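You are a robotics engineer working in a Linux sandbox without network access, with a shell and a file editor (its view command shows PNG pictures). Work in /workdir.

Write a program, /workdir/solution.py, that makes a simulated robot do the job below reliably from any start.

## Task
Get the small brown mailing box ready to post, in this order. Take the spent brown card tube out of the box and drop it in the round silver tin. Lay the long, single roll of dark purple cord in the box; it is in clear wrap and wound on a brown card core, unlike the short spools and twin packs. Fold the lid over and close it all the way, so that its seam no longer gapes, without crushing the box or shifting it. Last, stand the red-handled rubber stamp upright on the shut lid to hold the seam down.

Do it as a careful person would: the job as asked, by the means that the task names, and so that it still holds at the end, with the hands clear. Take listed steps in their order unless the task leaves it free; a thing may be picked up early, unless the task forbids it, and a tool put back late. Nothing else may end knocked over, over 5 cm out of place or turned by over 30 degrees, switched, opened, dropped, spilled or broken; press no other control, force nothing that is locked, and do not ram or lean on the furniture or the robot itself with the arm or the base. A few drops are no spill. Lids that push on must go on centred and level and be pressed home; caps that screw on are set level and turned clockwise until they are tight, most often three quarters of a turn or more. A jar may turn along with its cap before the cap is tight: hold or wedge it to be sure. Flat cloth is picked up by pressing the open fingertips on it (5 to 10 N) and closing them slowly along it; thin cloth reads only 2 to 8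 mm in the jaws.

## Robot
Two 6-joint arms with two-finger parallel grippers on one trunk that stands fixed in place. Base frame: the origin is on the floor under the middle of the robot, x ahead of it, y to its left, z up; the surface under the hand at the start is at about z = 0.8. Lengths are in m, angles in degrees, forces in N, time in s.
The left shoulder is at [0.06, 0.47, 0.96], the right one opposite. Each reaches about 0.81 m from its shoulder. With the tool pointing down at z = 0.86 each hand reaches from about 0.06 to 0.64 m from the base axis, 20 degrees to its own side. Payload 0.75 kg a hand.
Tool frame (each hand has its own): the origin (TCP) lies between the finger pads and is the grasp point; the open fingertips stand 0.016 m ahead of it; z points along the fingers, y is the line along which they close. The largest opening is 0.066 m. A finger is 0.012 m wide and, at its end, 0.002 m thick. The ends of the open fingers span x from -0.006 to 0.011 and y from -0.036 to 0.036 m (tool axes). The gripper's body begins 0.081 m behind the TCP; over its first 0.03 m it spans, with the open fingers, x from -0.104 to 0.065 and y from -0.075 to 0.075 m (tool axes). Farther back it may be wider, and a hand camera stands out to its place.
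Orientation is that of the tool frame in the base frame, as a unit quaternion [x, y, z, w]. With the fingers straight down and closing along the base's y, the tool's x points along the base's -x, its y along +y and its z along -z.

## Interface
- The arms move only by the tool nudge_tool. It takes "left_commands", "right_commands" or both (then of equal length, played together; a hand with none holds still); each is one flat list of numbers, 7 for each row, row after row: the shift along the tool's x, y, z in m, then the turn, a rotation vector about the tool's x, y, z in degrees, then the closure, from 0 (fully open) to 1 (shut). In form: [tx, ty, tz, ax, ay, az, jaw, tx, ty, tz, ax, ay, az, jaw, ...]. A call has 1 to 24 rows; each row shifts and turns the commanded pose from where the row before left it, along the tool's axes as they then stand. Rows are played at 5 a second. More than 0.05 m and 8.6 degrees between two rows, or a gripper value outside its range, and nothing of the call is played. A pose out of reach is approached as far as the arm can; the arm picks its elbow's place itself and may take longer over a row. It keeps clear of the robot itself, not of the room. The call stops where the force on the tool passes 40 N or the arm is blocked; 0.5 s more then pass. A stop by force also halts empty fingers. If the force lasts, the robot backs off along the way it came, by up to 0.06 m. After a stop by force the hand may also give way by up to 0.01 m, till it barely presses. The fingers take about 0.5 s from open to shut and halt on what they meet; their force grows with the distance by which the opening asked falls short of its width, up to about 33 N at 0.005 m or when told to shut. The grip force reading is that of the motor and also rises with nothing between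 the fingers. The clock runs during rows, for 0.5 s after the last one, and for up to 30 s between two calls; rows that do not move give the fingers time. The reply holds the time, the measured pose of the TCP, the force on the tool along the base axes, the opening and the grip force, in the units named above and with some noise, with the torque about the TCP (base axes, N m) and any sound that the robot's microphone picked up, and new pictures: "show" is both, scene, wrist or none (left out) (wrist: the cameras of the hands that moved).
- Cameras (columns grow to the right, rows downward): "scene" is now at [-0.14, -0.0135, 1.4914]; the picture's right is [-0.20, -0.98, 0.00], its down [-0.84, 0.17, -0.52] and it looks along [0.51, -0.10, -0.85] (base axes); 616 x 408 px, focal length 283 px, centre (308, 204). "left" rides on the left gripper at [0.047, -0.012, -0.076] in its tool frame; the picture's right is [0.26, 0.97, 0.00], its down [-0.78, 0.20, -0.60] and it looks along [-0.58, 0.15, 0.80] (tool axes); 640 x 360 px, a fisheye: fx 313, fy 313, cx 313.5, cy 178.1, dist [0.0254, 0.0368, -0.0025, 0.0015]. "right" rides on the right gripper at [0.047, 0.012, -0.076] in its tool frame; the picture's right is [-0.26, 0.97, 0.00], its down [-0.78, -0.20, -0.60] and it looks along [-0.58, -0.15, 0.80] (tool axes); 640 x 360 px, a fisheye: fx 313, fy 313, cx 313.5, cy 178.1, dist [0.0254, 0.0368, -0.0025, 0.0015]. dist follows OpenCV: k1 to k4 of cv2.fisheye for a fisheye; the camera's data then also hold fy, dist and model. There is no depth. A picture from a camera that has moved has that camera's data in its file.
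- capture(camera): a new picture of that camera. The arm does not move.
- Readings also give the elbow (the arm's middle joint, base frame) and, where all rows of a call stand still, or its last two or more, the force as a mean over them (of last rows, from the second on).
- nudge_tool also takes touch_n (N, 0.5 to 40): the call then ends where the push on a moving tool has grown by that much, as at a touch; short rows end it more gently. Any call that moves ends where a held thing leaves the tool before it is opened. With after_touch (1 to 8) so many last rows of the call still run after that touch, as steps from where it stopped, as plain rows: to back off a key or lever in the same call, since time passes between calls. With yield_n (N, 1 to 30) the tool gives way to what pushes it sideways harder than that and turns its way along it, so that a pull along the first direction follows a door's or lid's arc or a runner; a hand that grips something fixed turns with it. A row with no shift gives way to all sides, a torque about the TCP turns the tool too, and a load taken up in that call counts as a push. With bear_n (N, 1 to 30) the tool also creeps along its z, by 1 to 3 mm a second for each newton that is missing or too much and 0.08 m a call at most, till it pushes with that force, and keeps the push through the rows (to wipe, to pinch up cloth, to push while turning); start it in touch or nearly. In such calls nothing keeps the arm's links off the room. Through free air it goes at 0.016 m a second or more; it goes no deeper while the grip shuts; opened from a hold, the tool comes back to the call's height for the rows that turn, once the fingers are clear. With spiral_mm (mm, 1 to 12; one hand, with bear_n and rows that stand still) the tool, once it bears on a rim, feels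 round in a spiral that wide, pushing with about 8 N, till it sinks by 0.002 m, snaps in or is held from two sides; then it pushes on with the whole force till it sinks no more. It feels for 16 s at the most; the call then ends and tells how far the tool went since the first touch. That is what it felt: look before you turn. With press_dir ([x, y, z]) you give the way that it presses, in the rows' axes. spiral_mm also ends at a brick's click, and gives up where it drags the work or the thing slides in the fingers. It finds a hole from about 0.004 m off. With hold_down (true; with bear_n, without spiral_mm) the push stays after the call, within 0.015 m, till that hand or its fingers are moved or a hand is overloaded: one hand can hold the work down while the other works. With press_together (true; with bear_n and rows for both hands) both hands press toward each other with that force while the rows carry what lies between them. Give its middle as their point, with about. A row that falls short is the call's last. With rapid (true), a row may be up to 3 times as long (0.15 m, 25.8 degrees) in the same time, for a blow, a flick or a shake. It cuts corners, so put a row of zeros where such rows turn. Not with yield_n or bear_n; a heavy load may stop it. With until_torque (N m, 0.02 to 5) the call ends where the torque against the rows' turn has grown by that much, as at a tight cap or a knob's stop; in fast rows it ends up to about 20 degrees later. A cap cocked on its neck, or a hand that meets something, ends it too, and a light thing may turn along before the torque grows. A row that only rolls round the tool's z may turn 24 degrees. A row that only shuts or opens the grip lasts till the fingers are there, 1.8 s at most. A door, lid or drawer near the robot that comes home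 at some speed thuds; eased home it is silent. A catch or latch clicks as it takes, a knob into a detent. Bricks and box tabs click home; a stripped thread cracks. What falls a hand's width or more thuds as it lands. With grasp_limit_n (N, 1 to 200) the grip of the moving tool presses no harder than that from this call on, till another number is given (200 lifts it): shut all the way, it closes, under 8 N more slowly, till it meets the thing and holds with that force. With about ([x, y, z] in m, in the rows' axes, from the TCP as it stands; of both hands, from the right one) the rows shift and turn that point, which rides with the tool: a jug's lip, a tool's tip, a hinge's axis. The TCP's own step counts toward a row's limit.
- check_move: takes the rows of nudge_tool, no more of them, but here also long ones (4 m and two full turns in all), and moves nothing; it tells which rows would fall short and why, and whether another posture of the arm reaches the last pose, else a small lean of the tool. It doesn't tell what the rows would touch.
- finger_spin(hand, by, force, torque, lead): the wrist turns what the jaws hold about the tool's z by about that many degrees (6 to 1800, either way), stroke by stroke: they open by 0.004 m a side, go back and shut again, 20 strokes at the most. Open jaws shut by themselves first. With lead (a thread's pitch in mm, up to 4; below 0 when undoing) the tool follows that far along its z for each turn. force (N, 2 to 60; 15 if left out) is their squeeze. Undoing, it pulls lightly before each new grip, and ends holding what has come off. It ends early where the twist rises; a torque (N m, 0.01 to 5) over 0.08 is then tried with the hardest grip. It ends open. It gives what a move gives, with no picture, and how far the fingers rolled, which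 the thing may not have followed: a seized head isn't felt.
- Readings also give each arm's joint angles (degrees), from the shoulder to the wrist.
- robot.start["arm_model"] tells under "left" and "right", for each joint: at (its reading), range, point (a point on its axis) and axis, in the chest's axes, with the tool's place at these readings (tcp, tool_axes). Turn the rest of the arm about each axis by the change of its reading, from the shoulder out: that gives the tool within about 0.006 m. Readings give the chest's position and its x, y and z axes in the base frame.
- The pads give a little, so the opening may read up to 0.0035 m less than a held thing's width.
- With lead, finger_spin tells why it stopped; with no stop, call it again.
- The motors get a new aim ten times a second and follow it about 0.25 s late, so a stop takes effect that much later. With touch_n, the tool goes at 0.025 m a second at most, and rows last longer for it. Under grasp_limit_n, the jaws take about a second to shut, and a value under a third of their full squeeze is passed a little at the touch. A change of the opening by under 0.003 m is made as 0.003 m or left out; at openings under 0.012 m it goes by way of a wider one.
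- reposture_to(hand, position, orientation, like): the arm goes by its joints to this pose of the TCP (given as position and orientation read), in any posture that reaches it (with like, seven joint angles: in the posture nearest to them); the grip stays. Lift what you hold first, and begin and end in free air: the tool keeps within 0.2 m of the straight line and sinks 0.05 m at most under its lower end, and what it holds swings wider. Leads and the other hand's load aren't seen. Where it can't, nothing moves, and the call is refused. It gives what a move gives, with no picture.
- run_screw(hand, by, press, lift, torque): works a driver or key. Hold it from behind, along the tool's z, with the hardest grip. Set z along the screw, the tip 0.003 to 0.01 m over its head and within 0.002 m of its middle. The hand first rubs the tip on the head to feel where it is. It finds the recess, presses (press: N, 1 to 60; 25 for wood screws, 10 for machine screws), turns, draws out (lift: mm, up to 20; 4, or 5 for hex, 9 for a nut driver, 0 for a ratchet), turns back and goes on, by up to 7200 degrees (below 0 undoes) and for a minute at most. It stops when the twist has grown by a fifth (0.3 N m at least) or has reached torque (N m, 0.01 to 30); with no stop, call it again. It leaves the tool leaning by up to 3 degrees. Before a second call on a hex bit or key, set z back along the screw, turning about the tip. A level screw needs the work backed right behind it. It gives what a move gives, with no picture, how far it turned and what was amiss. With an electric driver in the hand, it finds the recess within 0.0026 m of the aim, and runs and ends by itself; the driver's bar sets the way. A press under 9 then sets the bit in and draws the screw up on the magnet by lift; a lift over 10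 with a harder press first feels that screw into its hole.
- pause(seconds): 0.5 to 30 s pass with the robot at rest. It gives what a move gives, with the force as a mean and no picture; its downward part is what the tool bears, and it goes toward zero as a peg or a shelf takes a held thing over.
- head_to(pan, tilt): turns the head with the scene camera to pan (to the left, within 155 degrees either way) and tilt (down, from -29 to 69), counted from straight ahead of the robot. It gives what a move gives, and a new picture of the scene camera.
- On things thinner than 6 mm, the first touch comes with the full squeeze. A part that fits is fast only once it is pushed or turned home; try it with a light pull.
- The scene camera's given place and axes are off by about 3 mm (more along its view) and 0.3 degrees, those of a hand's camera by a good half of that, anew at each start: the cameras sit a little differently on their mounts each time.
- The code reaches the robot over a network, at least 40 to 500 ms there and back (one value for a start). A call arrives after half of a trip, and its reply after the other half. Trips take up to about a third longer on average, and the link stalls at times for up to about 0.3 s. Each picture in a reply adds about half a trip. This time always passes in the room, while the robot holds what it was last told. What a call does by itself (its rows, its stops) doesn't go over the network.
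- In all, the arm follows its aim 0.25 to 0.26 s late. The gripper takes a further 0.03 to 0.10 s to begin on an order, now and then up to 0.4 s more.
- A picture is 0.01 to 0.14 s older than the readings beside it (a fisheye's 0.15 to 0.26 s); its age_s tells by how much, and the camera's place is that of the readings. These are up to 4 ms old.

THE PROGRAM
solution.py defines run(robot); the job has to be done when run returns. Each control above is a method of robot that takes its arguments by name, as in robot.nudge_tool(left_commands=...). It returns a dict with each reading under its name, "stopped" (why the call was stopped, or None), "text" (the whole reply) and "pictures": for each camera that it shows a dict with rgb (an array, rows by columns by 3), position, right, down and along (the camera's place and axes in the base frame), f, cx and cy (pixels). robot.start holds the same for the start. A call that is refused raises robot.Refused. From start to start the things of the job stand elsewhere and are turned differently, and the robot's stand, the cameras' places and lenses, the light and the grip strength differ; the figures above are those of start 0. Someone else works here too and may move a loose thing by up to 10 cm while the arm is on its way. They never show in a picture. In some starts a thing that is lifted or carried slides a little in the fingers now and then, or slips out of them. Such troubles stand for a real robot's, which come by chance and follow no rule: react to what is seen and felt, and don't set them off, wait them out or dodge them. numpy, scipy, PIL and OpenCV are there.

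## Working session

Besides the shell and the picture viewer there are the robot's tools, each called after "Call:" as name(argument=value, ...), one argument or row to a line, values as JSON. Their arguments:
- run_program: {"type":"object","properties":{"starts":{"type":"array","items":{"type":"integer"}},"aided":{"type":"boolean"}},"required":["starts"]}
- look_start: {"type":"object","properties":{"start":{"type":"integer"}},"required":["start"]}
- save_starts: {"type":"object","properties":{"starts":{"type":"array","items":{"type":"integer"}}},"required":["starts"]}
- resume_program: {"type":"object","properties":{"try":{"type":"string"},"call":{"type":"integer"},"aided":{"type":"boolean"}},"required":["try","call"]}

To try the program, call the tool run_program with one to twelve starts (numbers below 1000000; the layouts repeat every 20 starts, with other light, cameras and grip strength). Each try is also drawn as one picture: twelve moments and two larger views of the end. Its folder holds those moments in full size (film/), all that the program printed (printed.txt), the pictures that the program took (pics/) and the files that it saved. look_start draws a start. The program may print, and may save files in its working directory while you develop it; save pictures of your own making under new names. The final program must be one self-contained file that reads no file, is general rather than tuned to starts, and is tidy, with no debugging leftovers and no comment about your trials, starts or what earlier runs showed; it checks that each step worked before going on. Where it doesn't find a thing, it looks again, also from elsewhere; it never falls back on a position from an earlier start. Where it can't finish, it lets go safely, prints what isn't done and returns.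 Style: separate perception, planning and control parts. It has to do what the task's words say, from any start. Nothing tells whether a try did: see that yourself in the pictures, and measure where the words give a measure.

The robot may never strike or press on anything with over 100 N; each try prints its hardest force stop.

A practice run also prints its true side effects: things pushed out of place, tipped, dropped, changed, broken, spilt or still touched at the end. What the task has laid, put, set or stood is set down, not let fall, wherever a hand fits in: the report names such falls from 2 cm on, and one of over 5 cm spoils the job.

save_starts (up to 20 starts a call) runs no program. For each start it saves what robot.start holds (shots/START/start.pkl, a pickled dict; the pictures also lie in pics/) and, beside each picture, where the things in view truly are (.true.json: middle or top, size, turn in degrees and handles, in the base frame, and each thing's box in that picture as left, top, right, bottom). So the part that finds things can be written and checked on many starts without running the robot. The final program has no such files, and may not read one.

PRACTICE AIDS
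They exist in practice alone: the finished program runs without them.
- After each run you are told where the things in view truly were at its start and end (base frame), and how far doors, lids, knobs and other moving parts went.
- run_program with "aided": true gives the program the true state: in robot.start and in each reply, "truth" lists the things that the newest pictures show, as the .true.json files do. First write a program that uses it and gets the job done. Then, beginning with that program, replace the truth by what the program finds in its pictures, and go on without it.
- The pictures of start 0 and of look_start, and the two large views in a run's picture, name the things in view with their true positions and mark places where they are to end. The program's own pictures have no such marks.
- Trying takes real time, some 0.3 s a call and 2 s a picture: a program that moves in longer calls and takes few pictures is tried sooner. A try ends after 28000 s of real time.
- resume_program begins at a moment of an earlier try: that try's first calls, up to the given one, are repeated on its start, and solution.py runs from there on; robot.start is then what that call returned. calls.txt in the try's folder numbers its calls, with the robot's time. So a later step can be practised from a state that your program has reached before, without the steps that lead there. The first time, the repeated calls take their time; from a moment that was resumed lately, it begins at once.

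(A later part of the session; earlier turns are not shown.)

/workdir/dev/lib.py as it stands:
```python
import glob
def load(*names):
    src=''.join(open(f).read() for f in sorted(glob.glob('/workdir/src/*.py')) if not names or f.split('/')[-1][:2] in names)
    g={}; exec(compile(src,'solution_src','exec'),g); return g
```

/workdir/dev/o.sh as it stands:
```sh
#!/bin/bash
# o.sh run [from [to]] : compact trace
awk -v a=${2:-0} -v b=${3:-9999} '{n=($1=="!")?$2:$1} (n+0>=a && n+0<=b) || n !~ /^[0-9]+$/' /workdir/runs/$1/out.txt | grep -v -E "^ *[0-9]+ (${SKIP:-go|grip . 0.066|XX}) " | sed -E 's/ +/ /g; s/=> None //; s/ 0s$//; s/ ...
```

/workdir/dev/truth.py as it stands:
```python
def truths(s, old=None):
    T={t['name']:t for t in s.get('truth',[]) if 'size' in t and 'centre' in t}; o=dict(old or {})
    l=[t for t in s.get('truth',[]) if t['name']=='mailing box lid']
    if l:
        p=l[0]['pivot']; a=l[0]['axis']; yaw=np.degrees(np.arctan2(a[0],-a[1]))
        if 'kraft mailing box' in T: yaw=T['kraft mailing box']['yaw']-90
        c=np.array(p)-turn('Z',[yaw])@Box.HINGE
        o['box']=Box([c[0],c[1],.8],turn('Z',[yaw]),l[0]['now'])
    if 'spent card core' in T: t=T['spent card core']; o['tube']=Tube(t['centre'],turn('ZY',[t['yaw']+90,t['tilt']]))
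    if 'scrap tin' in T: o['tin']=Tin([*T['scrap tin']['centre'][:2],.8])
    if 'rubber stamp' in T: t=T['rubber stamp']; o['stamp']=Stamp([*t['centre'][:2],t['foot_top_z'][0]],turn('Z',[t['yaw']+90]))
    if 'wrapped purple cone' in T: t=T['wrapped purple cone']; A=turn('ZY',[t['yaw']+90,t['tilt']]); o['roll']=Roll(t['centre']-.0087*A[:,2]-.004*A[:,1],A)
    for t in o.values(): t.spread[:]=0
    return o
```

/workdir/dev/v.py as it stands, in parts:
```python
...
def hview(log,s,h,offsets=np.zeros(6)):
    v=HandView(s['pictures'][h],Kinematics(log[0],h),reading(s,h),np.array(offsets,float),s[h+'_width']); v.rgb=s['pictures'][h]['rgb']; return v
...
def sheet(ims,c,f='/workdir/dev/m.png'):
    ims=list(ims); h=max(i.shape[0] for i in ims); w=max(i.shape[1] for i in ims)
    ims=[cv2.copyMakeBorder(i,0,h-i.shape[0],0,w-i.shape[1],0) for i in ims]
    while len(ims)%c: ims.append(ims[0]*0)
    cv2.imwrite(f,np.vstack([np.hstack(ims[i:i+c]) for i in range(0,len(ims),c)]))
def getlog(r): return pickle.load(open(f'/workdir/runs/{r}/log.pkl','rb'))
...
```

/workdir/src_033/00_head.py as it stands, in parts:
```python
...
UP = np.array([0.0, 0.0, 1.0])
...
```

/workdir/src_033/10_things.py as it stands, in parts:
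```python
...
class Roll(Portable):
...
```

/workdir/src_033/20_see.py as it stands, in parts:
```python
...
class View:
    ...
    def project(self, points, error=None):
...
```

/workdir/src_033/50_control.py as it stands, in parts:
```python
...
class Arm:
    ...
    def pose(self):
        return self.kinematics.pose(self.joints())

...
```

Call:
run_program(
  starts=[194],
  aided=true,
)

```text
start 194: the program ran to its end; ended at 242 s after 93 calls; force stops 0; side effects: none; picture: runs/034_start194/film.png
truly, at the start (base frame, m): spent card core middle [0.39, 0.0, 0.825], turned -90.0 degrees; scrap tin top [0.395, -0.237, 0.804], turned 3.0 degrees; wrapped purple cone middle [0.444, 0.176, 0.815], turned -90.0 degrees; mailing box top [0.39, 0.0, 0.804], turned 90.0 degrees; mailing box lid middle [0.318, 0.0, 0.901], turned to 110.0 degrees (shut 0.0, open 115.0); rubber stamp middle [0.451, -0.36, 0.839], turned 31.0 degrees; mailing box top top [0.314, 0.0, 0.905], turned 90.0 degrees; scrap tin middle [0.395, -0.237, 0.825], turned 3.0 degrees; kraft mailing box middle [0.39, 0.0, 0.821], turned 90.0 degrees; bench scale tare button middle [0.544, -0.255, 0.819], slid to -0.0 (shut 0.0, open 0.002); whale-fall blue cord spool middle [0.603, 0.089, 0.922], turned -90.0 degrees; prussian blue cord spool middle [0.603, 0.118, 0.922], turned -90.0 degrees; jade blue cord spool middle [0.603, 0.059, 0.922], turned -90.0 degrees; iceland blue cord spool middle [0.603, 0.148, 0.922], turned -90.0 degrees; navy twin pack middle [0.562, -0.06, 0.814], turned -93.0 degrees; kraft sample tray middle [0.62, 0.08, 0.944], turned -90.0 degrees
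truly, at the end (base frame, m): spent card core middle [0.387, -0.238, 0.825], turned -177.0 degrees; scrap tin top [0.395, -0.237, 0.804], turned 3.0 degrees; wrapped purple cone middle [0.392, -0.014, 0.818], turned -174.0 degrees; mailing box top [0.393, 0.0, 0.804], turned 90.0 degrees; mailing box lid middle [0.402, 0.0, 0.842], turned to -0.0 degrees (shut 0.0, open 115.0); rubber stamp middle [0.414, 0.006, 0.883], turned 76.0 degrees; mailing box top top [0.408, 0.0, 0.844], turned 90.0 degrees; sponge middle [0.32, -0.6, 0.816]; scrap tin middle [0.395, -0.237, 0.825], turned 3.0 degrees; wrapped ivory spool middle [0.554, 0.444, 0.814], turned 46.0 degrees; wrapped coral spool middle [0.538, 0.336, 0.814], turned 72.0 degrees; wrapped lilac spool middle [0.527, 0.292, 0.814], turned 174.0 degrees; red cord sample sachet middle [0.55, -0.565, 0.801], turned -86.0 degrees; blue cord cone middle [0.605, 0.5, 0.862], turned -90.0 degrees; blossom twin pack middle [0.585, 0.389, 0.814], turned -52.0 degrees; green cord sample sachet middle [0.54, -0.645, 0.801], turned -96.0 degrees
truly, parts that move: mailing box lid turns from 0 (shut) to 115 (open) degrees: 110 at the start, -0 to 114.8 on the way, -0 at the end; bench scale tare button slides from 0 (shut) to 2 (open) mm: -0 at the start, -0 to -0 on the way, -0 at the end; printer power switch turns from -12 (shut) to 12 (open) degrees: -12 at the start, -12 to -12 on the way, -12 at the end; print button slides from 0 (shut) to 2 (open) mm: -0 at the start, -0 to -0 on the way, -0 at the end
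The box is ready to post.
```

```bash
cd /workdir && cat > solution.py <<'E'
def run(robot):
    s = robot.start
    print(s["text"][:900])
    for cam in ("left", "scene"):
        r = robot.capture(camera=cam)
        for t in r.get("truth", []):
            if "purple" in str(t.get("name", t)) or "kraft mailing" in str(t.get("name", t)):
                print(cam, t)
E
SKIP='XX' bash dev/o.sh 034_start194 46 66
```

```text
 46 grip L 0 28.000 at [.4299 .1679 .8183] w.044 F[-8 7 4] s[0 0 0 0 0 0]
 47 rise L .025 => True at [.4313 .1673 .8443] w.044 F[-1 1 -8] s[0 -.1 .3 -.1 -.3 .5]
 47 pick L Roll ([.426 .172 .82] <0,18,0>) 0 => .044
 48 travel L ([.433 .174 .847] <-87,19,-8>)
 49 travel L ([.401 -.002 .886] <-87,19,-8>)
 50 find_in_hand Roll[.0031 0 .0024] z[-.95 0 .32] => S(.00 None)
 50 align => S(.02 Box[.3854 0] yaw .7 lid 110.0) d[-4 4 -8] e[1.1 -1.2 2.5 -2.3 -.4 -.6]
 51 find => S(.99 Box[.3857 -.0007] yaw 1.0 lid 111.1)
 51 has_moved Box => False
 51 settle L ([.401 -.002 .886] <-87,19,-8>) .005 => True at [.4034 .0002 .8862] w.044 F[-15 20 0] s[-.1 -.2 .7 -.3 -.2 .4]
 52 go L ([.398 -.002 .874] <-87,19,-8>) .006 => True at [.3987 -.0031 .8773] w.044 F[8 -10 4] s[-0 -.3 1.2 -.6 -.4 .6]
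 53 go L ([.398 -.002 .874] <-87,19,-8>) .006 => True at [.397 -.0021 .8739] w.044 F[12 -15 2] s[-0 -.3 1.1 -.3 -.4 .4]
 53 settle L ([.398 -.002 .874] <-87,19,-8>) => True at [.397 -.0021 .8739] w.044 F[12 -15 2] s[-0 -.3 1.1 -.3 -.4 .4]
 54 go L ([.384 -.002 .828] <-87,19,-8>) .005 => True at [.3874 -.0015 .8326] w.043 F[13 -13 12] s[-0 -.3 1.1 -.3 -.4 .4]
 54 lower L ([.384 -.002 .828] <-87,19,-8>) => True
 55 grip L .050 at [.3874 -.0023 .8317] w.050 F[13 -13 11] s[-0 -.3 1.1 -.3 -.4 .4]
 56 rise L .076 [.3 .005 .999] => True at [.4118 .0001 .9068] w.050 F[-2 2 -8] s[-.2 -.1 .6 -.3 -.1 0]
 56 put L <-87,18,-8> => True 1s
 57 travel L ([.386 .058 .954] <-90,2,0>)
 58 grip L .066 at [.3858 .058 .9551] w.066 F[-2 4 -2] s[-.1 -.2 .9 -.3 -.2 .2]
 59 align => S(.98 Box[.3856 .0002] yaw -.1 lid 116.3) d[-3 -1 1] e[.8 -1.8 2.1 -2.6 -.9 -1]
 59 find => S(.84 Roll[.3757 -.0039 .8191] z[-.09 1 0]) d[-0 0 -0] e[.8 -1.8 2.1 -2.6 -.9 -1] 5s
 60 grip R 0 5 at [.2162 -.4515 1.0469] w.000 F[-0 -0 0] s[.2 -0 -.3 -.4 .3 .4]
 61 travel L ([.22 .45 1.05] <0,0,0>)
 62 travel R ([.275 -.004 .928] <60,18,0>)
 65 bear_down R .006 4 at [.4193 .0002 .8675] w.000 F[-4 -6 7] s[0 0 0 0 0 0]
 66 rise R .040 => True at [.4184 -.0009 .9025] w.000 F[-1 -1 -9] s[.1 -.5 .3 -.2 -.6 0]
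The box is ready to post.
```

Call:
resume_program(
  try="033_start194",
  call=50,
  aided=true,
)

```text
start 194: the program ran to its end; ended at 137 s after 2 calls; force stops 0; side effects: pack cone is still touched; picture: runs/035_start194/film.png
truly, at the start (base frame, m): spent card core middle [0.39, 0.0, 0.825], turned -90.0 degrees; scrap tin top [0.395, -0.237, 0.804], turned 3.0 degrees; wrapped purple cone middle [0.444, 0.176, 0.815], turned -90.0 degrees; mailing box top [0.39, 0.0, 0.804], turned 90.0 degrees; mailing box lid middle [0.318, 0.0, 0.901], turned to 110.0 degrees (shut 0.0, open 115.0); rubber stamp middle [0.451, -0.36, 0.839], turned 31.0 degrees; mailing box top top [0.314, 0.0, 0.905], turned 90.0 degrees; scrap tin middle [0.395, -0.237, 0.825], turned 3.0 degrees; kraft mailing box middle [0.39, 0.0, 0.821], turned 90.0 degrees; bench scale tare button middle [0.544, -0.255, 0.819], slid to -0.0 (shut 0.0, open 0.002); whale-fall blue cord spool middle [0.603, 0.089, 0.922], turned -90.0 degrees; prussian blue cord spool middle [0.603, 0.118, 0.922], turned -90.0 degrees; jade blue cord spool middle [0.603, 0.059, 0.922], turned -90.0 degrees; iceland blue cord spool middle [0.603, 0.148, 0.922], turned -90.0 degrees; navy twin pack middle [0.562, -0.06, 0.814], turned -93.0 degrees; kraft sample tray middle [0.62, 0.08, 0.944], turned -90.0 degrees
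truly, at the end (base frame, m): spent card core middle [0.388, -0.238, 0.825], turned -179.0 degrees; scrap tin top [0.395, -0.237, 0.804], turned 3.0 degrees; wrapped purple cone middle [0.386, -0.019, 0.831], turned -173.0 degrees; mailing box top [0.39, -0.001, 0.804], turned 90.0 degrees; mailing box lid middle [0.318, -0.001, 0.9], turned to 110.1 degrees (shut 0.0, open 115.0); rubber stamp middle [0.451, -0.36, 0.839], turned 31.0 degrees; mailing box top top [0.314, -0.001, 0.905], turned 90.0 degrees; kraft mailing box middle [0.39, -0.001, 0.821], turned 90.0 degrees; wrapped striped spool middle [0.557, 0.032, 0.813], turned -106.0 degrees; navy twin pack middle [0.562, -0.06, 0.814], turned -93.0 degrees; slate twin pack middle [0.57, -0.013, 0.814], turned -110.0 degrees; wrapped dusky rose spool middle [0.549, 0.158, 0.815], turned -17.0 degrees; scrap tin middle [0.395, -0.237, 0.825], turned 3.0 degrees; jade blue cord spool middle [0.603, 0.059, 0.922], turned -90.0 degrees; wrapped red and teal spool middle [0.621, 0.024, 0.818], turned -103.0 degrees; whale-fall blue cord spool middle [0.603, 0.089, 0.922], turned -90.0 degrees
truly, parts that move: mailing box lid turns from 0 (shut) to 115 (open) degrees: 110 at the start, 110 to 110.1 on the way, 110.1 at the end; bench scale tare button slides from 0 (shut) to 2 (open) mm: -0 at the start, -0 to -0 on the way, -0 at the end
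clock: 136.1
left_position: [0.3863, -0.0047, 0.8276]
left_orientation: [0.701, 0.696, -0.143, 0.07]
left_force: [11.3, -8.4, 14.4]
left_torque: [0.39, 0.15, -0.08]
left_width: 0.0417
left_finger_force: 24.5
left_joint angles: [50.1, 47.0, 0.0, 63.2, 17.8, 61.4, -47.8]
left_elbow: [0.2269, 0.27, 1.1208]
right_position: [0.2172, -0.457, 1.0503]
right_orientation: [0.031, 0.999, -0.011, -0.024]
right_force: [2.2, 0.3, -0.6]
right_torque: [0.01, -0.06, -0.01]
right_width: 0.0659
right_finger_force: 0.0
right_joint angles: [5.8, -36.7, 0.0, 124.1, -0.9, 95.6, 9.3]
right_elbow: [-0.071, -0.4831, 1.2359]
left joints allow a turn about the tool's z of: [120.0, -220.0]
chest position: [-0.0002, 0.0, 0.96]
chest axes: [[1.0, 0.0, 0.0002], [0.0, 1.0, -0.0001], [-0.0002, 0.0001, 1.0]]
head pan, tilt: [-0.1, 52.0]
left {'name': 'wrapped purple cone', 'centre': [0.386, -0.018, 0.831], 'size': [0.046, 0.033, 0.108], 'yaw': -173.0, 'tilt': 81, 'foot_top_z': [0.797, 0.865]}
left {'name': 'kraft mailing box', 'centre': [0.39, 0.0, 0.821], 'size': [0.14, 0.104, 0.042], 'yaw': 90.0, 'tilt': 0, 'foot_top_z': [0.799, 0.842]}
scene {'name': 'wrapped purple cone', 'centre': [0.386, -0.019, 0.831], 'size': [0.046, 0.033, 0.108], 'yaw': -173.0, 'tilt': 81, 'foot_top_z': [0.797, 0.865]}
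scene {'name': 'kraft mailing box', 'centre': [0.39, 0.0, 0.821], 'size': [0.14, 0.104, 0.042], 'yaw': 90.0, 'tilt': 0, 'foot_top_z': [0.799, 0.842]}
```

Call:
resume_program(
  try="033_start194",
  call=51,
  aided=true,
)

```text
start 194: the program ran to its end; ended at 138 s after 2 calls; force stops 0; side effects: pack cone is still touched; mailer is still touched; picture: runs/036_start194/film.png
truly, at the start (base frame, m): spent card core middle [0.39, 0.0, 0.825], turned -90.0 degrees; scrap tin top [0.395, -0.237, 0.804], turned 3.0 degrees; wrapped purple cone middle [0.444, 0.176, 0.815], turned -90.0 degrees; mailing box top [0.39, 0.0, 0.804], turned 90.0 degrees; mailing box lid middle [0.318, 0.0, 0.901], turned to 110.0 degrees (shut 0.0, open 115.0); rubber stamp middle [0.451, -0.36, 0.839], turned 31.0 degrees; mailing box top top [0.314, 0.0, 0.905], turned 90.0 degrees; scrap tin middle [0.395, -0.237, 0.825], turned 3.0 degrees; kraft mailing box middle [0.39, 0.0, 0.821], turned 90.0 degrees; bench scale tare button middle [0.544, -0.255, 0.819], slid to -0.0 (shut 0.0, open 0.002); whale-fall blue cord spool middle [0.603, 0.089, 0.922], turned -90.0 degrees; prussian blue cord spool middle [0.603, 0.118, 0.922], turned -90.0 degrees; jade blue cord spool middle [0.603, 0.059, 0.922], turned -90.0 degrees; iceland blue cord spool middle [0.603, 0.148, 0.922], turned -90.0 degrees; navy twin pack middle [0.562, -0.06, 0.814], turned -93.0 degrees; kraft sample tray middle [0.62, 0.08, 0.944], turned -90.0 degrees
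truly, at the end (base frame, m): spent card core middle [0.388, -0.238, 0.825], turned -179.0 degrees; scrap tin top [0.395, -0.237, 0.804], turned 3.0 degrees; wrapped purple cone middle [0.386, -0.013, 0.824], turned 36.0 degrees; mailing box top [0.389, -0.001, 0.804], turned 90.0 degrees; mailing box lid middle [0.316, -0.001, 0.9], turned to 111.6 degrees (shut 0.0, open 115.0); rubber stamp middle [0.451, -0.36, 0.839], turned 31.0 degrees; mailing box top top [0.312, -0.001, 0.905], turned 90.0 degrees; kraft mailing box middle [0.389, -0.001, 0.821], turned 90.0 degrees; wrapped striped spool middle [0.557, 0.032, 0.813], turned -106.0 degrees; navy twin pack middle [0.562, -0.06, 0.814], turned -93.0 degrees; slate twin pack middle [0.57, -0.013, 0.814], turned -110.0 degrees; wrapped dusky rose spool middle [0.549, 0.158, 0.815], turned -17.0 degrees; scrap tin middle [0.395, -0.237, 0.825], turned 3.0 degrees; wrapped red and teal spool middle [0.621, 0.024, 0.818], turned -103.0 degrees; jade blue cord spool middle [0.603, 0.059, 0.922], turned -90.0 degrees; whale-fall blue cord spool middle [0.603, 0.089, 0.922], turned -90.0 degrees
truly, parts that move: mailing box lid turns from 0 (shut) to 115 (open) degrees: 110 at the start, 110 to 111.6 on the way, 111.6 at the end; bench scale tare button slides from 0 (shut) to 2 (open) mm: -0 at the start, -0 to -0 on the way, -0 at the end
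clock: 137.4
left_position: [0.3852, -0.0047, 0.8237]
left_orientation: [0.702, 0.694, -0.143, 0.07]
left_force: [1.5, 2.1, 8.7]
left_mean force: [5.22, -3.3, 9.62]
left_torque: [0.07, -0.21, 0.04]
left_width: 0.0495
left_finger_force: 0.2
left_joint angles: [50.2, 47.1, 0.0, 63.7, 17.8, 60.7, -48.0]
left_elbow: [0.227, 0.2699, 1.1201]
right_position: [0.2171, -0.4568, 1.0504]
right_orientation: [0.031, 0.999, -0.011, -0.024]
right_force: [1.8, -0.7, -0.5]
right_mean force: [2.05, 0.1, -0.13]
right_torque: [0.01, -0.05, 0.0]
right_width: 0.0659
right_finger_force: 0.1
right_joint angles: [5.8, -36.7, 0.0, 124.1, -0.9, 95.6, 9.3]
right_elbow: [-0.0711, -0.4831, 1.2359]
left joints allow a turn about the tool's z of: [120.0, -220.0]
chest position: [-0.0001, -0.0001, 0.96]
chest axes: [[1.0, 0.0, 0.0001], [0.0, 1.0, 0.0], [-0.0001, 0.0, 1.0]]
head pan, tilt: [-0.1, 52.0]
left {'name': 'wrapped purple cone', 'centre': [0.386, -0.013, 0.824], 'size': [0.046, 0.033, 0.108], 'yaw': 36.0, 'tilt': 91, 'foot_top_z': [0.795, 0.854]}
left {'name': 'kraft mailing box', 'centre': [0.389, -0.001, 0.821], 'size': [0.14, 0.104, 0.042], 'yaw': 90.0, 'tilt': 0, 'foot_top_z': [0.8, 0.842]}
left {'name': 'purple twin pack', 'centre': [0.602, 0.102, 0.814], 'size': [0.029, 0.029, 0.095], 'yaw': -110.0, 'tilt': 90, 'foot_top_z': [0.8, 0.829]}
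scene {'name': 'wrapped purple cone', 'centre': [0.386, -0.013, 0.824], 'size': [0.046, 0.033, 0.108], 'yaw': 36.0, 'tilt': 91, 'foot_top_z': [0.795, 0.854]}
scene {'name': 'kraft mailing box', 'centre': [0.389, -0.001, 0.821], 'size': [0.14, 0.104, 0.042], 'yaw': 90.0, 'tilt': 0, 'foot_top_z': [0.8, 0.842]}
```

Call:
resume_program(
  try="033_start194",
  call=52,
  aided=true,
)

```text
start 194: the program ran to its end; ended at 141 s after 2 calls; force stops 0; side effects: none; picture: runs/037_start194/film.png
truly, at the start (base frame, m): spent card core middle [0.39, 0.0, 0.825], turned -90.0 degrees; scrap tin top [0.395, -0.237, 0.804], turned 3.0 degrees; wrapped purple cone middle [0.444, 0.176, 0.815], turned -90.0 degrees; mailing box top [0.39, 0.0, 0.804], turned 90.0 degrees; mailing box lid middle [0.318, 0.0, 0.901], turned to 110.0 degrees (shut 0.0, open 115.0); rubber stamp middle [0.451, -0.36, 0.839], turned 31.0 degrees; mailing box top top [0.314, 0.0, 0.905], turned 90.0 degrees; scrap tin middle [0.395, -0.237, 0.825], turned 3.0 degrees; kraft mailing box middle [0.39, 0.0, 0.821], turned 90.0 degrees; bench scale tare button middle [0.544, -0.255, 0.819], slid to -0.0 (shut 0.0, open 0.002); whale-fall blue cord spool middle [0.603, 0.089, 0.922], turned -90.0 degrees; prussian blue cord spool middle [0.603, 0.118, 0.922], turned -90.0 degrees; jade blue cord spool middle [0.603, 0.059, 0.922], turned -90.0 degrees; iceland blue cord spool middle [0.603, 0.148, 0.922], turned -90.0 degrees; navy twin pack middle [0.562, -0.06, 0.814], turned -93.0 degrees; kraft sample tray middle [0.62, 0.08, 0.944], turned -90.0 degrees
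truly, at the end (base frame, m): spent card core middle [0.388, -0.238, 0.825], turned -179.0 degrees; scrap tin top [0.395, -0.237, 0.804], turned 3.0 degrees; wrapped purple cone middle [0.389, -0.011, 0.825], turned 37.0 degrees; mailing box top [0.389, -0.001, 0.804], turned 90.0 degrees; mailing box lid middle [0.316, -0.001, 0.9], turned to 111.6 degrees (shut 0.0, open 115.0); rubber stamp middle [0.451, -0.36, 0.839], turned 31.0 degrees; mailing box top top [0.311, -0.001, 0.905], turned 90.0 degrees; kraft mailing box middle [0.389, -0.001, 0.821], turned 90.0 degrees; wrapped striped spool middle [0.557, 0.032, 0.813], turned -106.0 degrees; slate twin pack middle [0.57, -0.013, 0.814], turned -110.0 degrees; navy twin pack middle [0.562, -0.06, 0.814], turned -93.0 degrees; wrapped dusky rose spool middle [0.549, 0.158, 0.815], turned -17.0 degrees; kraft sample tray middle [0.62, 0.08, 0.944], turned -90.0 degrees; purple twin pack middle [0.602, 0.102, 0.814], turned -110.0 degrees; wrapped red and teal spool middle [0.621, 0.024, 0.818], turned -103.0 degrees; scrap tin middle [0.395, -0.237, 0.825], turned 3.0 degrees
truly, parts that move: mailing box lid turns from 0 (shut) to 115 (open) degrees: 110 at the start, 110 to 111.6 on the way, 111.6 at the end; bench scale tare button slides from 0 (shut) to 2 (open) mm: -0 at the start, -0 to -0 on the way, -0 at the end
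clock: 140.1
left_position: [0.4107, -0.0026, 0.8995]
left_orientation: [0.699, 0.698, -0.139, 0.073]
left_force: [-1.9, 2.6, -8.5]
left_torque: [-0.3, -0.19, 0.09]
left_width: 0.0495
left_finger_force: 0.1
left_joint angles: [48.2, 45.9, 0.0, 51.1, 16.0, 74.1, -45.1]
left_elbow: [0.2309, 0.278, 1.1258]
right_position: [0.2172, -0.4571, 1.0503]
right_orientation: [0.031, 0.999, -0.011, -0.024]
right_force: [1.9, 0.3, -0.5]
right_torque: [0.0, -0.05, -0.01]
right_width: 0.0659
right_finger_force: 0.0
right_joint angles: [5.8, -36.8, 0.0, 124.1, -0.9, 95.6, 9.3]
right_elbow: [-0.071, -0.4831, 1.2359]
left joints allow a turn about the tool's z of: [130.0, -220.0]
chest position: [0.0, -0.0001, 0.96]
chest axes: [[1.0, 0.0, 0.0], [0.0, 1.0, 0.0], [0.0, 0.0, 1.0]]
head pan, tilt: [-0.1, 52.0]
left {'name': 'wrapped purple cone', 'centre': [0.389, -0.011, 0.825], 'size': [0.046, 0.033, 0.108], 'yaw': 37.0, 'tilt': 91, 'foot_top_z': [0.796, 0.854]}
left {'name': 'kraft mailing box', 'centre': [0.389, -0.001, 0.821], 'size': [0.14, 0.104, 0.042], 'yaw': 90.0, 'tilt': 0, 'foot_top_z': [0.8, 0.842]}
left {'name': 'purple twin pack', 'centre': [0.602, 0.102, 0.814], 'size': [0.029, 0.029, 0.095], 'yaw': -110.0, 'tilt': 90, 'foot_top_z': [0.8, 0.829]}
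scene {'name': 'wrapped purple cone', 'centre': [0.389, -0.011, 0.825], 'size': [0.046, 0.033, 0.108], 'yaw': 37.0, 'tilt': 91, 'foot_top_z': [0.796, 0.854]}
scene {'name': 'kraft mailing box', 'centre': [0.389, -0.001, 0.821], 'size': [0.14, 0.104, 0.042], 'yaw': 90.0, 'tilt': 0, 'foot_top_z': [0.8, 0.842]}
scene {'name': 'purple twin pack', 'centre': [0.602, 0.102, 0.814], 'size': [0.029, 0.029, 0.095], 'yaw': -110.0, 'tilt': 90, 'foot_top_z': [0.8, 0.829]}
```

```bash
cd /workdir && ls runs/03[567]_start194/pics/*.png | tail -20; python3 - <<'E'
import cv2,glob,numpy as np
ims=[]
for r in ('035','036','037'):
    p=sorted(glob.glob(f'/workdir/runs/{r}_start194/pics/*left.png'))[-1]; im=cv2.imread(p); cv2.putText(im,r,(3,14),0,0.5,(0,255,255),1); ims.append(im)
p=sorted(glob.glob('/workdir/runs/034_start194/pics/*left.png'))
print(p)
ims.append(cv2.imread(p[4]))
cv2.imwrite('/workdir/dev/m.png',np.vstack([np.hstack(ims[:2]),np.hstack(ims[2:])]))
E
```

```text
runs/035_start194/pics/068_left.png
runs/035_start194/pics/069_scene.png
runs/036_start194/pics/070_left.png
runs/036_start194/pics/071_scene.png
runs/037_start194/pics/071_left.png
runs/037_start194/pics/072_scene.png
['/workdir/runs/034_start194/pics/000_left.png', '/workdir/runs/034_start194/pics/044_left.png', '/workdir/runs/034_start194/pics/048_left.png', '/workdir/runs/034_start194/pics/051_left.png', '/workdir/runs/034_start194/pics/063_left.png', '/workdir/runs/034_start194/pics/073_left.png']
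```

View /workdir/dev/m.png

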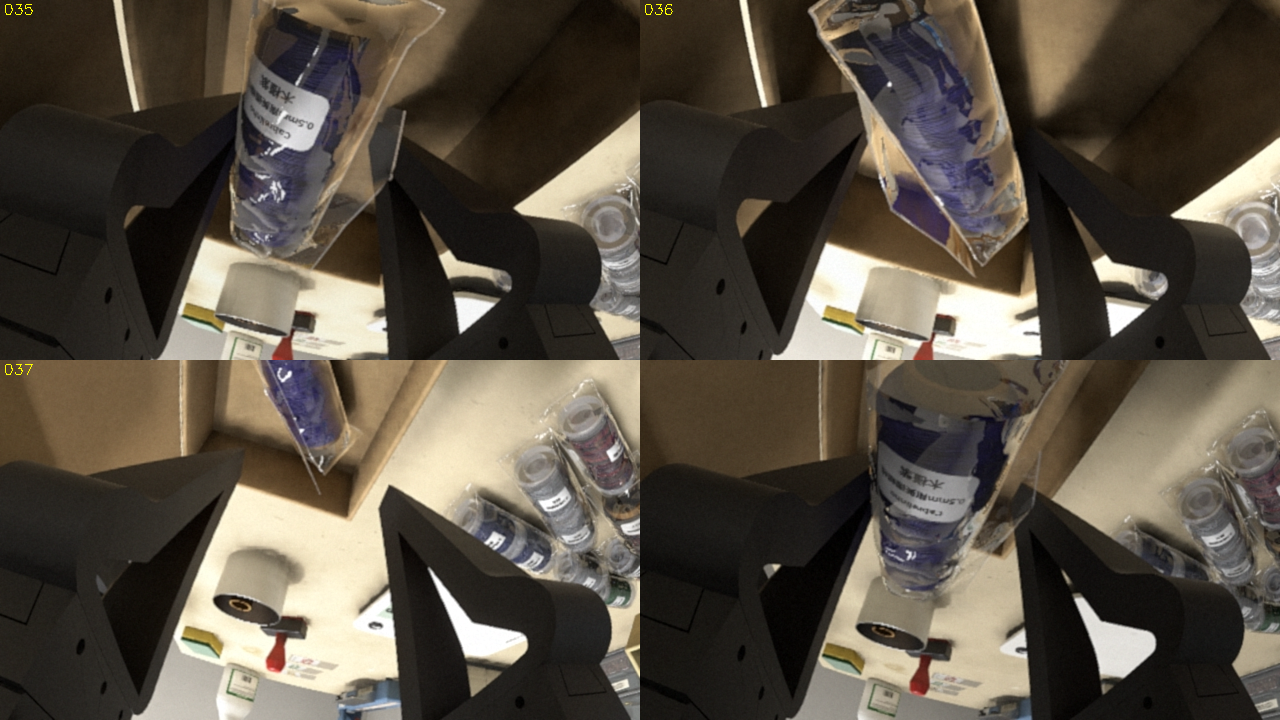

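Call:
resume_program(
  try="033_start194",
  call=43,
  aided=true,
)

```text
start 194: the program ran to its end; ended at 121 s after 2 calls; force stops 0; side effects: pack cone is still touched; picture: runs/038_start194/film.png
truly, at the start (base frame, m): spent card core middle [0.39, 0.0, 0.825], turned -90.0 degrees; scrap tin top [0.395, -0.237, 0.804], turned 3.0 degrees; wrapped purple cone middle [0.444, 0.176, 0.815], turned -90.0 degrees; mailing box top [0.39, 0.0, 0.804], turned 90.0 degrees; mailing box lid middle [0.318, 0.0, 0.901], turned to 110.0 degrees (shut 0.0, open 115.0); rubber stamp middle [0.451, -0.36, 0.839], turned 31.0 degrees; mailing box top top [0.314, 0.0, 0.905], turned 90.0 degrees; scrap tin middle [0.395, -0.237, 0.825], turned 3.0 degrees; kraft mailing box middle [0.39, 0.0, 0.821], turned 90.0 degrees; bench scale tare button middle [0.544, -0.255, 0.819], slid to -0.0 (shut 0.0, open 0.002); whale-fall blue cord spool middle [0.603, 0.089, 0.922], turned -90.0 degrees; prussian blue cord spool middle [0.603, 0.118, 0.922], turned -90.0 degrees; jade blue cord spool middle [0.603, 0.059, 0.922], turned -90.0 degrees; iceland blue cord spool middle [0.603, 0.148, 0.922], turned -90.0 degrees; navy twin pack middle [0.562, -0.06, 0.814], turned -93.0 degrees; kraft sample tray middle [0.62, 0.08, 0.944], turned -90.0 degrees
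truly, at the end (base frame, m): spent card core middle [0.388, -0.238, 0.825], turned -179.0 degrees; wrapped purple cone middle [0.447, 0.163, 0.844], turned -89.0 degrees; mailing box top [0.39, 0.0, 0.804], turned 90.0 degrees; mailing box lid middle [0.318, 0.0, 0.901], turned to 110.1 degrees (shut 0.0, open 115.0); rubber stamp middle [0.451, -0.36, 0.839], turned 31.0 degrees; mailing box top top [0.314, 0.0, 0.905], turned 90.0 degrees; wrapped dusky rose spool middle [0.549, 0.158, 0.815], turned -17.0 degrees; wrapped lilac spool middle [0.527, 0.292, 0.814], turned 174.0 degrees; wrapped plum spool middle [0.596, 0.146, 0.815], turned -111.0 degrees; kraft mailing box middle [0.39, 0.0, 0.821], turned 90.0 degrees; purple twin pack middle [0.602, 0.102, 0.814], turned -110.0 degrees; clear pack of orange cord middle [0.587, 0.264, 0.815], turned -90.0 degrees; wrapped striped spool middle [0.557, 0.032, 0.813], turned -106.0 degrees; iceland blue cord spool middle [0.603, 0.148, 0.922], turned -90.0 degrees; prussian blue cord spool middle [0.603, 0.118, 0.922], turned -90.0 degrees; whale-fall blue cord spool middle [0.603, 0.089, 0.922], turned -90.0 degrees
truly, parts that move: mailing box lid turns from 0 (shut) to 115 (open) degrees: 110 at the start, 110 to 110.1 on the way, 110.1 at the end; bench scale tare button slides from 0 (shut) to 2 (open) mm: -0 at the start, -0 to -0 on the way, -0 at the end
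clock: 120.0
left_position: [0.4362, 0.1655, 0.8435]
left_orientation: [0.026, 0.985, 0.021, 0.167]
left_force: [-1.7, 2.7, -9.4]
left_torque: [-0.22, -0.26, -0.1]
left_width: 0.0417
left_finger_force: 25.2
left_joint angles: [45.0, 27.3, 0.0, 96.6, -20.9, 45.6, 55.3]
left_elbow: [0.1949, 0.335, 1.1988]
right_position: [0.2175, -0.457, 1.05]
right_orientation: [0.031, 0.999, -0.011, -0.025]
right_force: [3.2, 0.4, -0.5]
right_torque: [0.02, -0.09, -0.01]
right_width: 0.0659
right_finger_force: 0.0
right_joint angles: [5.8, -36.6, 0.0, 124.1, -0.8, 95.5, 9.3]
right_elbow: [-0.071, -0.4831, 1.2359]
left joints allow a turn about the tool's z of: [230.0, -120.0]
chest position: [0.0, -0.0001, 0.96]
chest axes: [[1.0, 0.0, 0.0], [0.0, 1.0, 0.0], [0.0, 0.0, 1.0]]
head pan, tilt: [-0.1, 52.0]
left {'name': 'wrapped purple cone', 'centre': [0.447, 0.163, 0.844], 'size': [0.046, 0.033, 0.108], 'yaw': -89.0, 'tilt': 91, 'foot_top_z': [0.816, 0.872]}
left {'name': 'kraft mailing box', 'centre': [0.39, 0.0, 0.821], 'size': [0.14, 0.104, 0.042], 'yaw': 90.0, 'tilt': 0, 'foot_top_z': [0.8, 0.842]}
left {'name': 'purple twin pack', 'centre': [0.602, 0.102, 0.814], 'size': [0.029, 0.029, 0.095], 'yaw': -110.0, 'tilt': 90, 'foot_top_z': [0.8, 0.829]}
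scene {'name': 'wrapped purple cone', 'centre': [0.447, 0.163, 0.844], 'size': [0.046, 0.033, 0.108], 'yaw': -89.0, 'tilt': 91, 'foot_top_z': [0.816, 0.872]}
scene {'name': 'kraft mailing box', 'centre': [0.39, 0.0, 0.821], 'size': [0.14, 0.104, 0.042], 'yaw': 90.0, 'tilt': 0, 'foot_top_z': [0.8, 0.842]}
scene {'name': 'purple twin pack', 'centre': [0.602, 0.102, 0.814], 'size': [0.029, 0.029, 0.095], 'yaw': -110.0, 'tilt': 90, 'foot_top_z': [0.8, 0.829]}
```

```bash
cd /workdir && cat dev/rec.py | head -60; cat dev/w2.py; cat dev/rf.py; for r in 019 023 024 025 026; do for d in runs/${r}_start*; do echo -n "${d#runs/} "; grep -E "pick (left|right) Roll" $d/out.txt | sed -E 's/.*=> //; s/ .*//' | tr '\n' ' '; awk '/pick (left|right) Roll/{f=1} f&&/ go /{l=$0} f&&/ lower /{print l; exit}' $d/out.txt | sed -E 's/.* at /at /; s/ s\[.*//'; done; done 2>/dev/null | head -60
```

```text
class _Recorder:
    def __init__(self, robot):
        self._r = robot; self.start = robot.start; self.Refused = robot.Refused; self.log = []
        self._add('start', {}, robot.start)
    def _add(self, name, kw, s):
        d = {k: v for k, v in s.items() if k not in ('pictures',)}
        d['pictures'] = {c: dict(p) for c, p in s.get('pictures', {}).items()}
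        d['call'] = (name, kw); self.log.append(d)
    def __getattr__(self, name):
        f = getattr(self._r, name)
        def g(**kw):
            assert len(self.log) < 330, 'too many calls'
            s = f(**kw); self._add(name, kw, s); return s
        return g
_run = run
def run(robot):
    import pickle, traceback
    np.set_printoptions(suppress=True, linewidth=200)
    r = _Recorder(robot); globals()['REC'] = r
    import io, contextlib
    buf = io.StringIO(); tb = None
    with contextlib.redirect_stdout(buf):
        try: _run(r)
        except Exception: tb = traceback.format_exc()
    open('out.txt', 'w').write(buf.getvalue() + (tb or ''))
    print('\n'.join(l[:200] for l in buf.getvalue().splitlines() if not l.startswith(('left', 'right', ' ', '#')))[-900:])
    if tb: print(tb[-500:])
    pickle.dump(r.log, open('log.pkl', 'wb'))
from v import *
import glob,re
ims=[]
for pre in sys.argv[1:]:
  for d in sorted(glob.glob(f'/workdir/runs/{pre}_start*')):
    r=d.split('/')[-1]; log=getlog(r); last=None
    for i,s in enumerate(log):
        for k,(nm,rt,t,e) in enumerate(s.get('seen',[])):
            if nm=='find' and t and t[0]=='Roll' and 'scene' not in s['pictures']: last=(i,k,t,e,s)
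    i,k,t,e,s=last; th=Roll(); th.state,th.axes=t[1],t[2]
    h=list(s['pictures'])[0]; v=hview(log,s,h,e); c=v.project(th.middle()).astype(int)
    im=cv2.copyMakeBorder(v.rgb[...,::-1],200,200,200,200,0)[c[1]+90:c[1]+310,c[0]+130:c[0]+270].copy()
    cv2.putText(im,r[1:3]+r[9:],(2,14),0,.5,(0,255,255),2); ims.append(im)
sheet(ims,12)
from v import *
def refind(log,i,k=-1,verbose=True):
    s=log[i]; things,kind,centre,reach,err,spread=s['finds'][k]
    B=Bench()
    for n,st,ax in things:
        t=globals()[n](); t.state,t.axes=st.copy(),ax; B[globals()[n]]=t
    h=list(s['pictures'])[0]; v=sview(s) if h=='scene' else hview(log,s,h,err); v.spread=spread
    t0=time.time(); g=find(v,B,globals()[kind],centre,reach)
    if verbose: print(i,kind,'%.2f'%g.rating,g.thing and g.thing.middle().round(3),g.thing and g.thing.pose()[1][:,2].round(2),'%.0fs'%(time.time()-t0))
    if g.error is not None: v.error=g.error
    return v,g
if __name__=='__main__':
    log=getlog(sys.argv[1]); ims=[]
    for i in sys.argv[2:]:
        v,g=refind(log,int(i)); ims.append(draw(v,[g.thing],1,text='%s %.2f'%(i,g.rating)))
    sheet(ims,2)
019_start100 False True True True at [0.3809 0.1556 0.8391] w0.033 F[ 1. -2.  8.] 0s
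019_start101 True True True at [0.4179 0.181  0.8379] w0.033 F[ 2. -2.  5.] 0s
019_start102 True at [0.3838 0.0032 0.8282] w0.045 F[ 6. -5.  6.] 0s
019_start104 False True at [0.3905 0.0034 0.8297] w0.044 F[ 8. -9.  8.] 0s
019_start106 True False 019_start109 True True True True True True True True True True True True at [0.4207 0.2633 0.8419] w0.032 F[ 2. -1.  5.] 0s
019_start110 True at [0.3965 0.1054 0.827 ] w0.046 F[ 5. -4.  7.] 0s
019_start115 False True at [0.3799 0.0442 0.8299] w0.044 F[ 3. -2.  6.] 0s
019_start117 True at [0.3783 0.0547 0.831 ] w0.045 F[ 4. -2.  4.] 0s
019_start118 True at [0.3874 0.0541 0.8292] w0.046 F[ 6. -5.  8.] 0s
023_start120 True True at [ 0.3869 -0.0042  0.8269] w0.043 F[ 12. -13.   9.] 0s
023_start121 True at [0.3906 0.0001 0.8286] w0.043 F[ 3. -3.  5.] 0s
023_start122 True at [ 0.3894 -0.0032  0.8287] w0.044 F[ 5. -5.  6.] 0s
023_start123 True at [0.3863 0.0018 0.8291] w0.043 F[ 4. -3.  6.] 0s
023_start124 True at [ 0.3828 -0.0017  0.829 ] w0.044 F[ 4. -5.  5.] 0s
023_start125 True at [0.3834 0.0963 0.8315] w0.043 F[ 3. -2.  4.] 0s
023_start126 True at [ 0.3865 -0.0045  0.8288] w0.044 F[ 5. -5.  6.] 0s
023_start127 True at [0.3933 0.0005 0.8276] w0.044 F[ 4. -5.  5.] 0s
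023_start128 True at [0.38   0.0964 0.8306] w0.043 F[ 3. -2.  5.] 0s
023_start129 True at [0.3913 0.1049 0.8267] w0.044 F[ 3. -2.  6.] 0s
023_start130 True at [0.3783 0.0947 0.8318] w0.043 F[ 7. -5.  7.] 0s
023_start131 True at [ 0.3851 -0.0021  0.8301] w0.043 F[2. 0. 8.] 0s
024_start131 True at [ 0.3843 -0.0022  0.8306] w0.045 F[-0. -0.  6.] 0s
024_start132 True at [0.3936 0.0004 0.8288] w0.043 F[1. 0. 4.] 0s
024_start133 True True True True True True True True at [0.403  0.1836 0.8325] w0.030 F[-6.  7.  5.] 0s
024_start134 True True False 024_start135 True at [0.3825 0.0499 0.8304] w0.044 F[ 2. -0.  8.] 0s
024_start136 True at [ 0.3858 -0.001   0.8273] w0.045 F[ 4. -3.  4.] 0s
024_start137 True at [0.3797 0.0524 0.8325] w0.043 F[ 4. -3.  5.] 0s
024_start138 False True at [0.3846 0.045  0.8318] w0.044 F[ 3. -3.  5.] 0s
024_start139 True at [0.3825 0.0513 0.8286] w0.044 F[ 5. -5.  6.] 0s
024_start151 True at [ 0.3899 -0.005   0.83  ] w0.043 F[ 3. -3.  6.] 0s
025_start106 True at [0.3873 0.0012 0.8304] w0.043 F[ 5. -4.  6.]
025_start133 True at [ 0.3797 -0.0055  0.8295] w0.039 F[ 5. -4.  7.]
025_start134 True at [ 0.3932 -0.0023  0.8307] w0.043 F[ 7. -5.  8.]
025_start138 True at [0.3845 0.0521 0.829 ] w0.043 F[ 4. -4.  5.]
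026_start160 True at [ 0.3946 -0.0032  0.8269] w0.043 F[ 5. -5.  4.]
026_start161 True at [0.3904 0.0022 0.8294] w0.044 F[ 3. -2.  4.]
026_start162 True at [ 0.3917 -0.0027  0.8285] w0.042 F[ 4. -5.  5.]
026_start163 True at [0.3891 0.0022 0.8291] w0.043 F[ 4. -4.  5.]
026_start164 False True False True True at [0.3606 0.1579 0.833 ] w0.031 F[ 2. -1.  4.]
026_start165 True at [0.3816 0.1062 0.8306] w0.043 F[ 3. -1.  5.]
026_start166 True at [ 0.3919 -0.0035  0.8296] w0.043 F[ 4. -4.  6.]
026_start167 True at [ 0.387  -0.0023  0.8271] w0.042 F[ 5. -6.  4.]
026_start168 True at [0.376  0.0994 0.8298] w0.043 F[ 4. -3.  5.]
026_start169 False True at [0.3908 0.1046 0.8377] w0.028 F[ 9. -7. 18.]
026_start170 True at [0.3778 0.0918 0.8316] w0.043 F[ 7. -4. 10.]
026_start171 True at [ 0.3898 -0.0048  0.8272] w0.043 F[ 4. -4.  5.]
```

```bash
cd /workdir/dev && cat v.py && cat > n1.py <<'E'
from v import *
import glob
ims=[]
for d in sorted(glob.glob('/workdir/runs/026_start*'))[:12]:
    r=d.split('/')[-1]; log=getlog(r); got=[]
    for i,s in enumerate(log):
        for k,(nm,rt,t,e) in enumerate(s.get('seen',[])):
            if t and t[0]=='Roll' and 'scene' not in s['pictures'] and nm in('find','align') and len(got)<2: got.append((i,t,e,s))
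    for i,t,e,s in got:
        th=Roll(); th.state,th.axes=t[1],t[2]
        h=list(s['pictures'])[0]; v=hview(log,s,h,e)
        p,ax=th.pose(); a=ax[:,2]*np.sign(ax[0,2]); b=np.cross(UP,a)
        S,T=np.meshgrid(np.arange(-0.065,0.065,0.0005),np.arange(-0.04,0.04,0.0005),indexing='ij')
        px=v.project(p+S[...,None]*a+T[...,None]*b)
        im=cv2.remap(v.rgb[...,::-1].copy(),px.astype(np.float32),None,cv2.INTER_LINEAR)
        cv2.putText(im,r[9:]+' %d'%i,(2,14),0,.5,(0,255,255),1); ims.append(im)
sheet(ims,8)
E
python3 n1.py
```

```text
import sys,pickle,time; sys.path.insert(0,'/workdir/dev')
from lib import load; globals().update(load()); exec(open('/workdir/dev/truth.py').read())
np.set_printoptions(suppress=True,linewidth=200)
def reading(s,h): return np.array(s[h+'_position']),Rotation.from_quat(s[h+'_orientation']).as_matrix()
def hview(log,s,h,offsets=np.zeros(6)):
    v=HandView(s['pictures'][h],Kinematics(log[0],h),reading(s,h),np.array(offsets,float),s[h+'_width']); v.rgb=s['pictures'][h]['rgb']; return v
def draw(v,things,z=1.5,pts=(),text=''):
    im=cv2.resize(v.rgb[...,::-1],None,fx=z,fy=z,interpolation=cv2.INTER_CUBIC)
    dot=lambda q,c,r=3: cv2.circle(im,tuple(np.round(((q.clip(-999,9999)+.5)*z-.5)*4).astype(int)),r,c,-1,cv2.LINE_AA,2)
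    for t in things:
        o=Outline(v,t,2 if v.fisheye is None else 4); sh=v.sees(o.pixels)
        for q,s_ in zip(o.pixels,sh): dot(q,(0,255,0) if s_ else (0,0,255))
    for p in pts: dot(v.project(np.array(p)),(0,255,255),10)
    cv2.putText(im,text,(4,16),0,.55,(0,255,255),2)
    return im
def sheet(ims,c,f='/workdir/dev/m.png'):
    ims=list(ims); h=max(i.shape[0] for i in ims); w=max(i.shape[1] for i in ims)
    ims=[cv2.copyMakeBorder(i,0,h-i.shape[0],0,w-i.shape[1],0) for i in ims]
    while len(ims)%c: ims.append(ims[0]*0)
    cv2.imwrite(f,np.vstack([np.hstack(ims[i:i+c]) for i in range(0,len(ims),c)]))
def getlog(r): return pickle.load(open(f'/workdir/runs/{r}/log.pkl','rb'))
def calib(v,things,reach=36):
    best=None
    for roll in range(-8,9,4):
        v.error=np.r_[0.,0,0,0,0,roll]; v.spread=np.array([1.5,1.5,2,2,2,2.])
        sc=slide_onto(v,things[0],reach,priors_of(v,things[:1]))
        if best is None or sc>best[0]: best=(sc,v.error.copy())
    v.error=best[1]; pr=priors_of(v,things); pr[:6]=0; v.spread=np.array([1.5,1.5,2,2,2,4.])
    refine(v,things[:1],pr[:13],(10,8,5)); return refine(v,things,pr)
def sview(s):
    v=View(s['pictures']['scene']); v.rgb=s['pictures']['scene']['rgb']; return v
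def alltruth(log,upto=None):
    T={}
    for s in log[::-1]: T=truths(s,T)
    if upto is not None:
        for s in log[:upto+1]: T=truths(s,T)
    return T
SCENES=[('006_start0',3),('006_start1',3),('006_start2',3),('006_start5',3),('011_start3',4),('011_start8',4),('011_start17',4)]
KIND=dict(box=Box,tin=Tin,roll=Roll,stamp=Stamp,tube=Tube)
def benchof(T): return Bench({KIND[k]:t for k,t in T.items()})
def cal(log,c,h):
    v=hview(log,log[c],h); v.spread=np.array([1.5,1.5,2,2,2,4.]); return align(v,benchof(alltruth(log,c)),Box,.03,(-8,-4,0,4,8)).error
def seen(log,i,k=0,z=1.5,extra=()):
    s=log[i]; nm,r,(kind,st,ax),e=s['seen'][k]; t=globals()[kind](); t.state,t.axes=st,ax
    h=[c for c in s['pictures']][0]
    v=sview(s) if h=='scene' else hview(log,s,h)
    if nm=='find_in_hand': rgb=v.rgb; v=v.from_tool(); v.rgb=rgb
    else: v.error=e
    return draw(v,[t,*extra],z,text='%d %s %.2f'%(i,nm,r))
def ang(x): return '<%d,%d,%d>'%tuple(np.round(Rotation.from_matrix(x@np.diag([-1.,1,-1])).as_euler('ZYX',degrees=True)*[1,-1,1]))
def rowsof(log,i,h):
    p=reading(log[i-1],h); out=[]
    for r in np.reshape(log[i]['call'][1][h+'_commands'],(-1,7)): p=(p[0]+p[1]@r[:3],p[1]@rotation(r[3:6])); out.append(p)
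    return out
```

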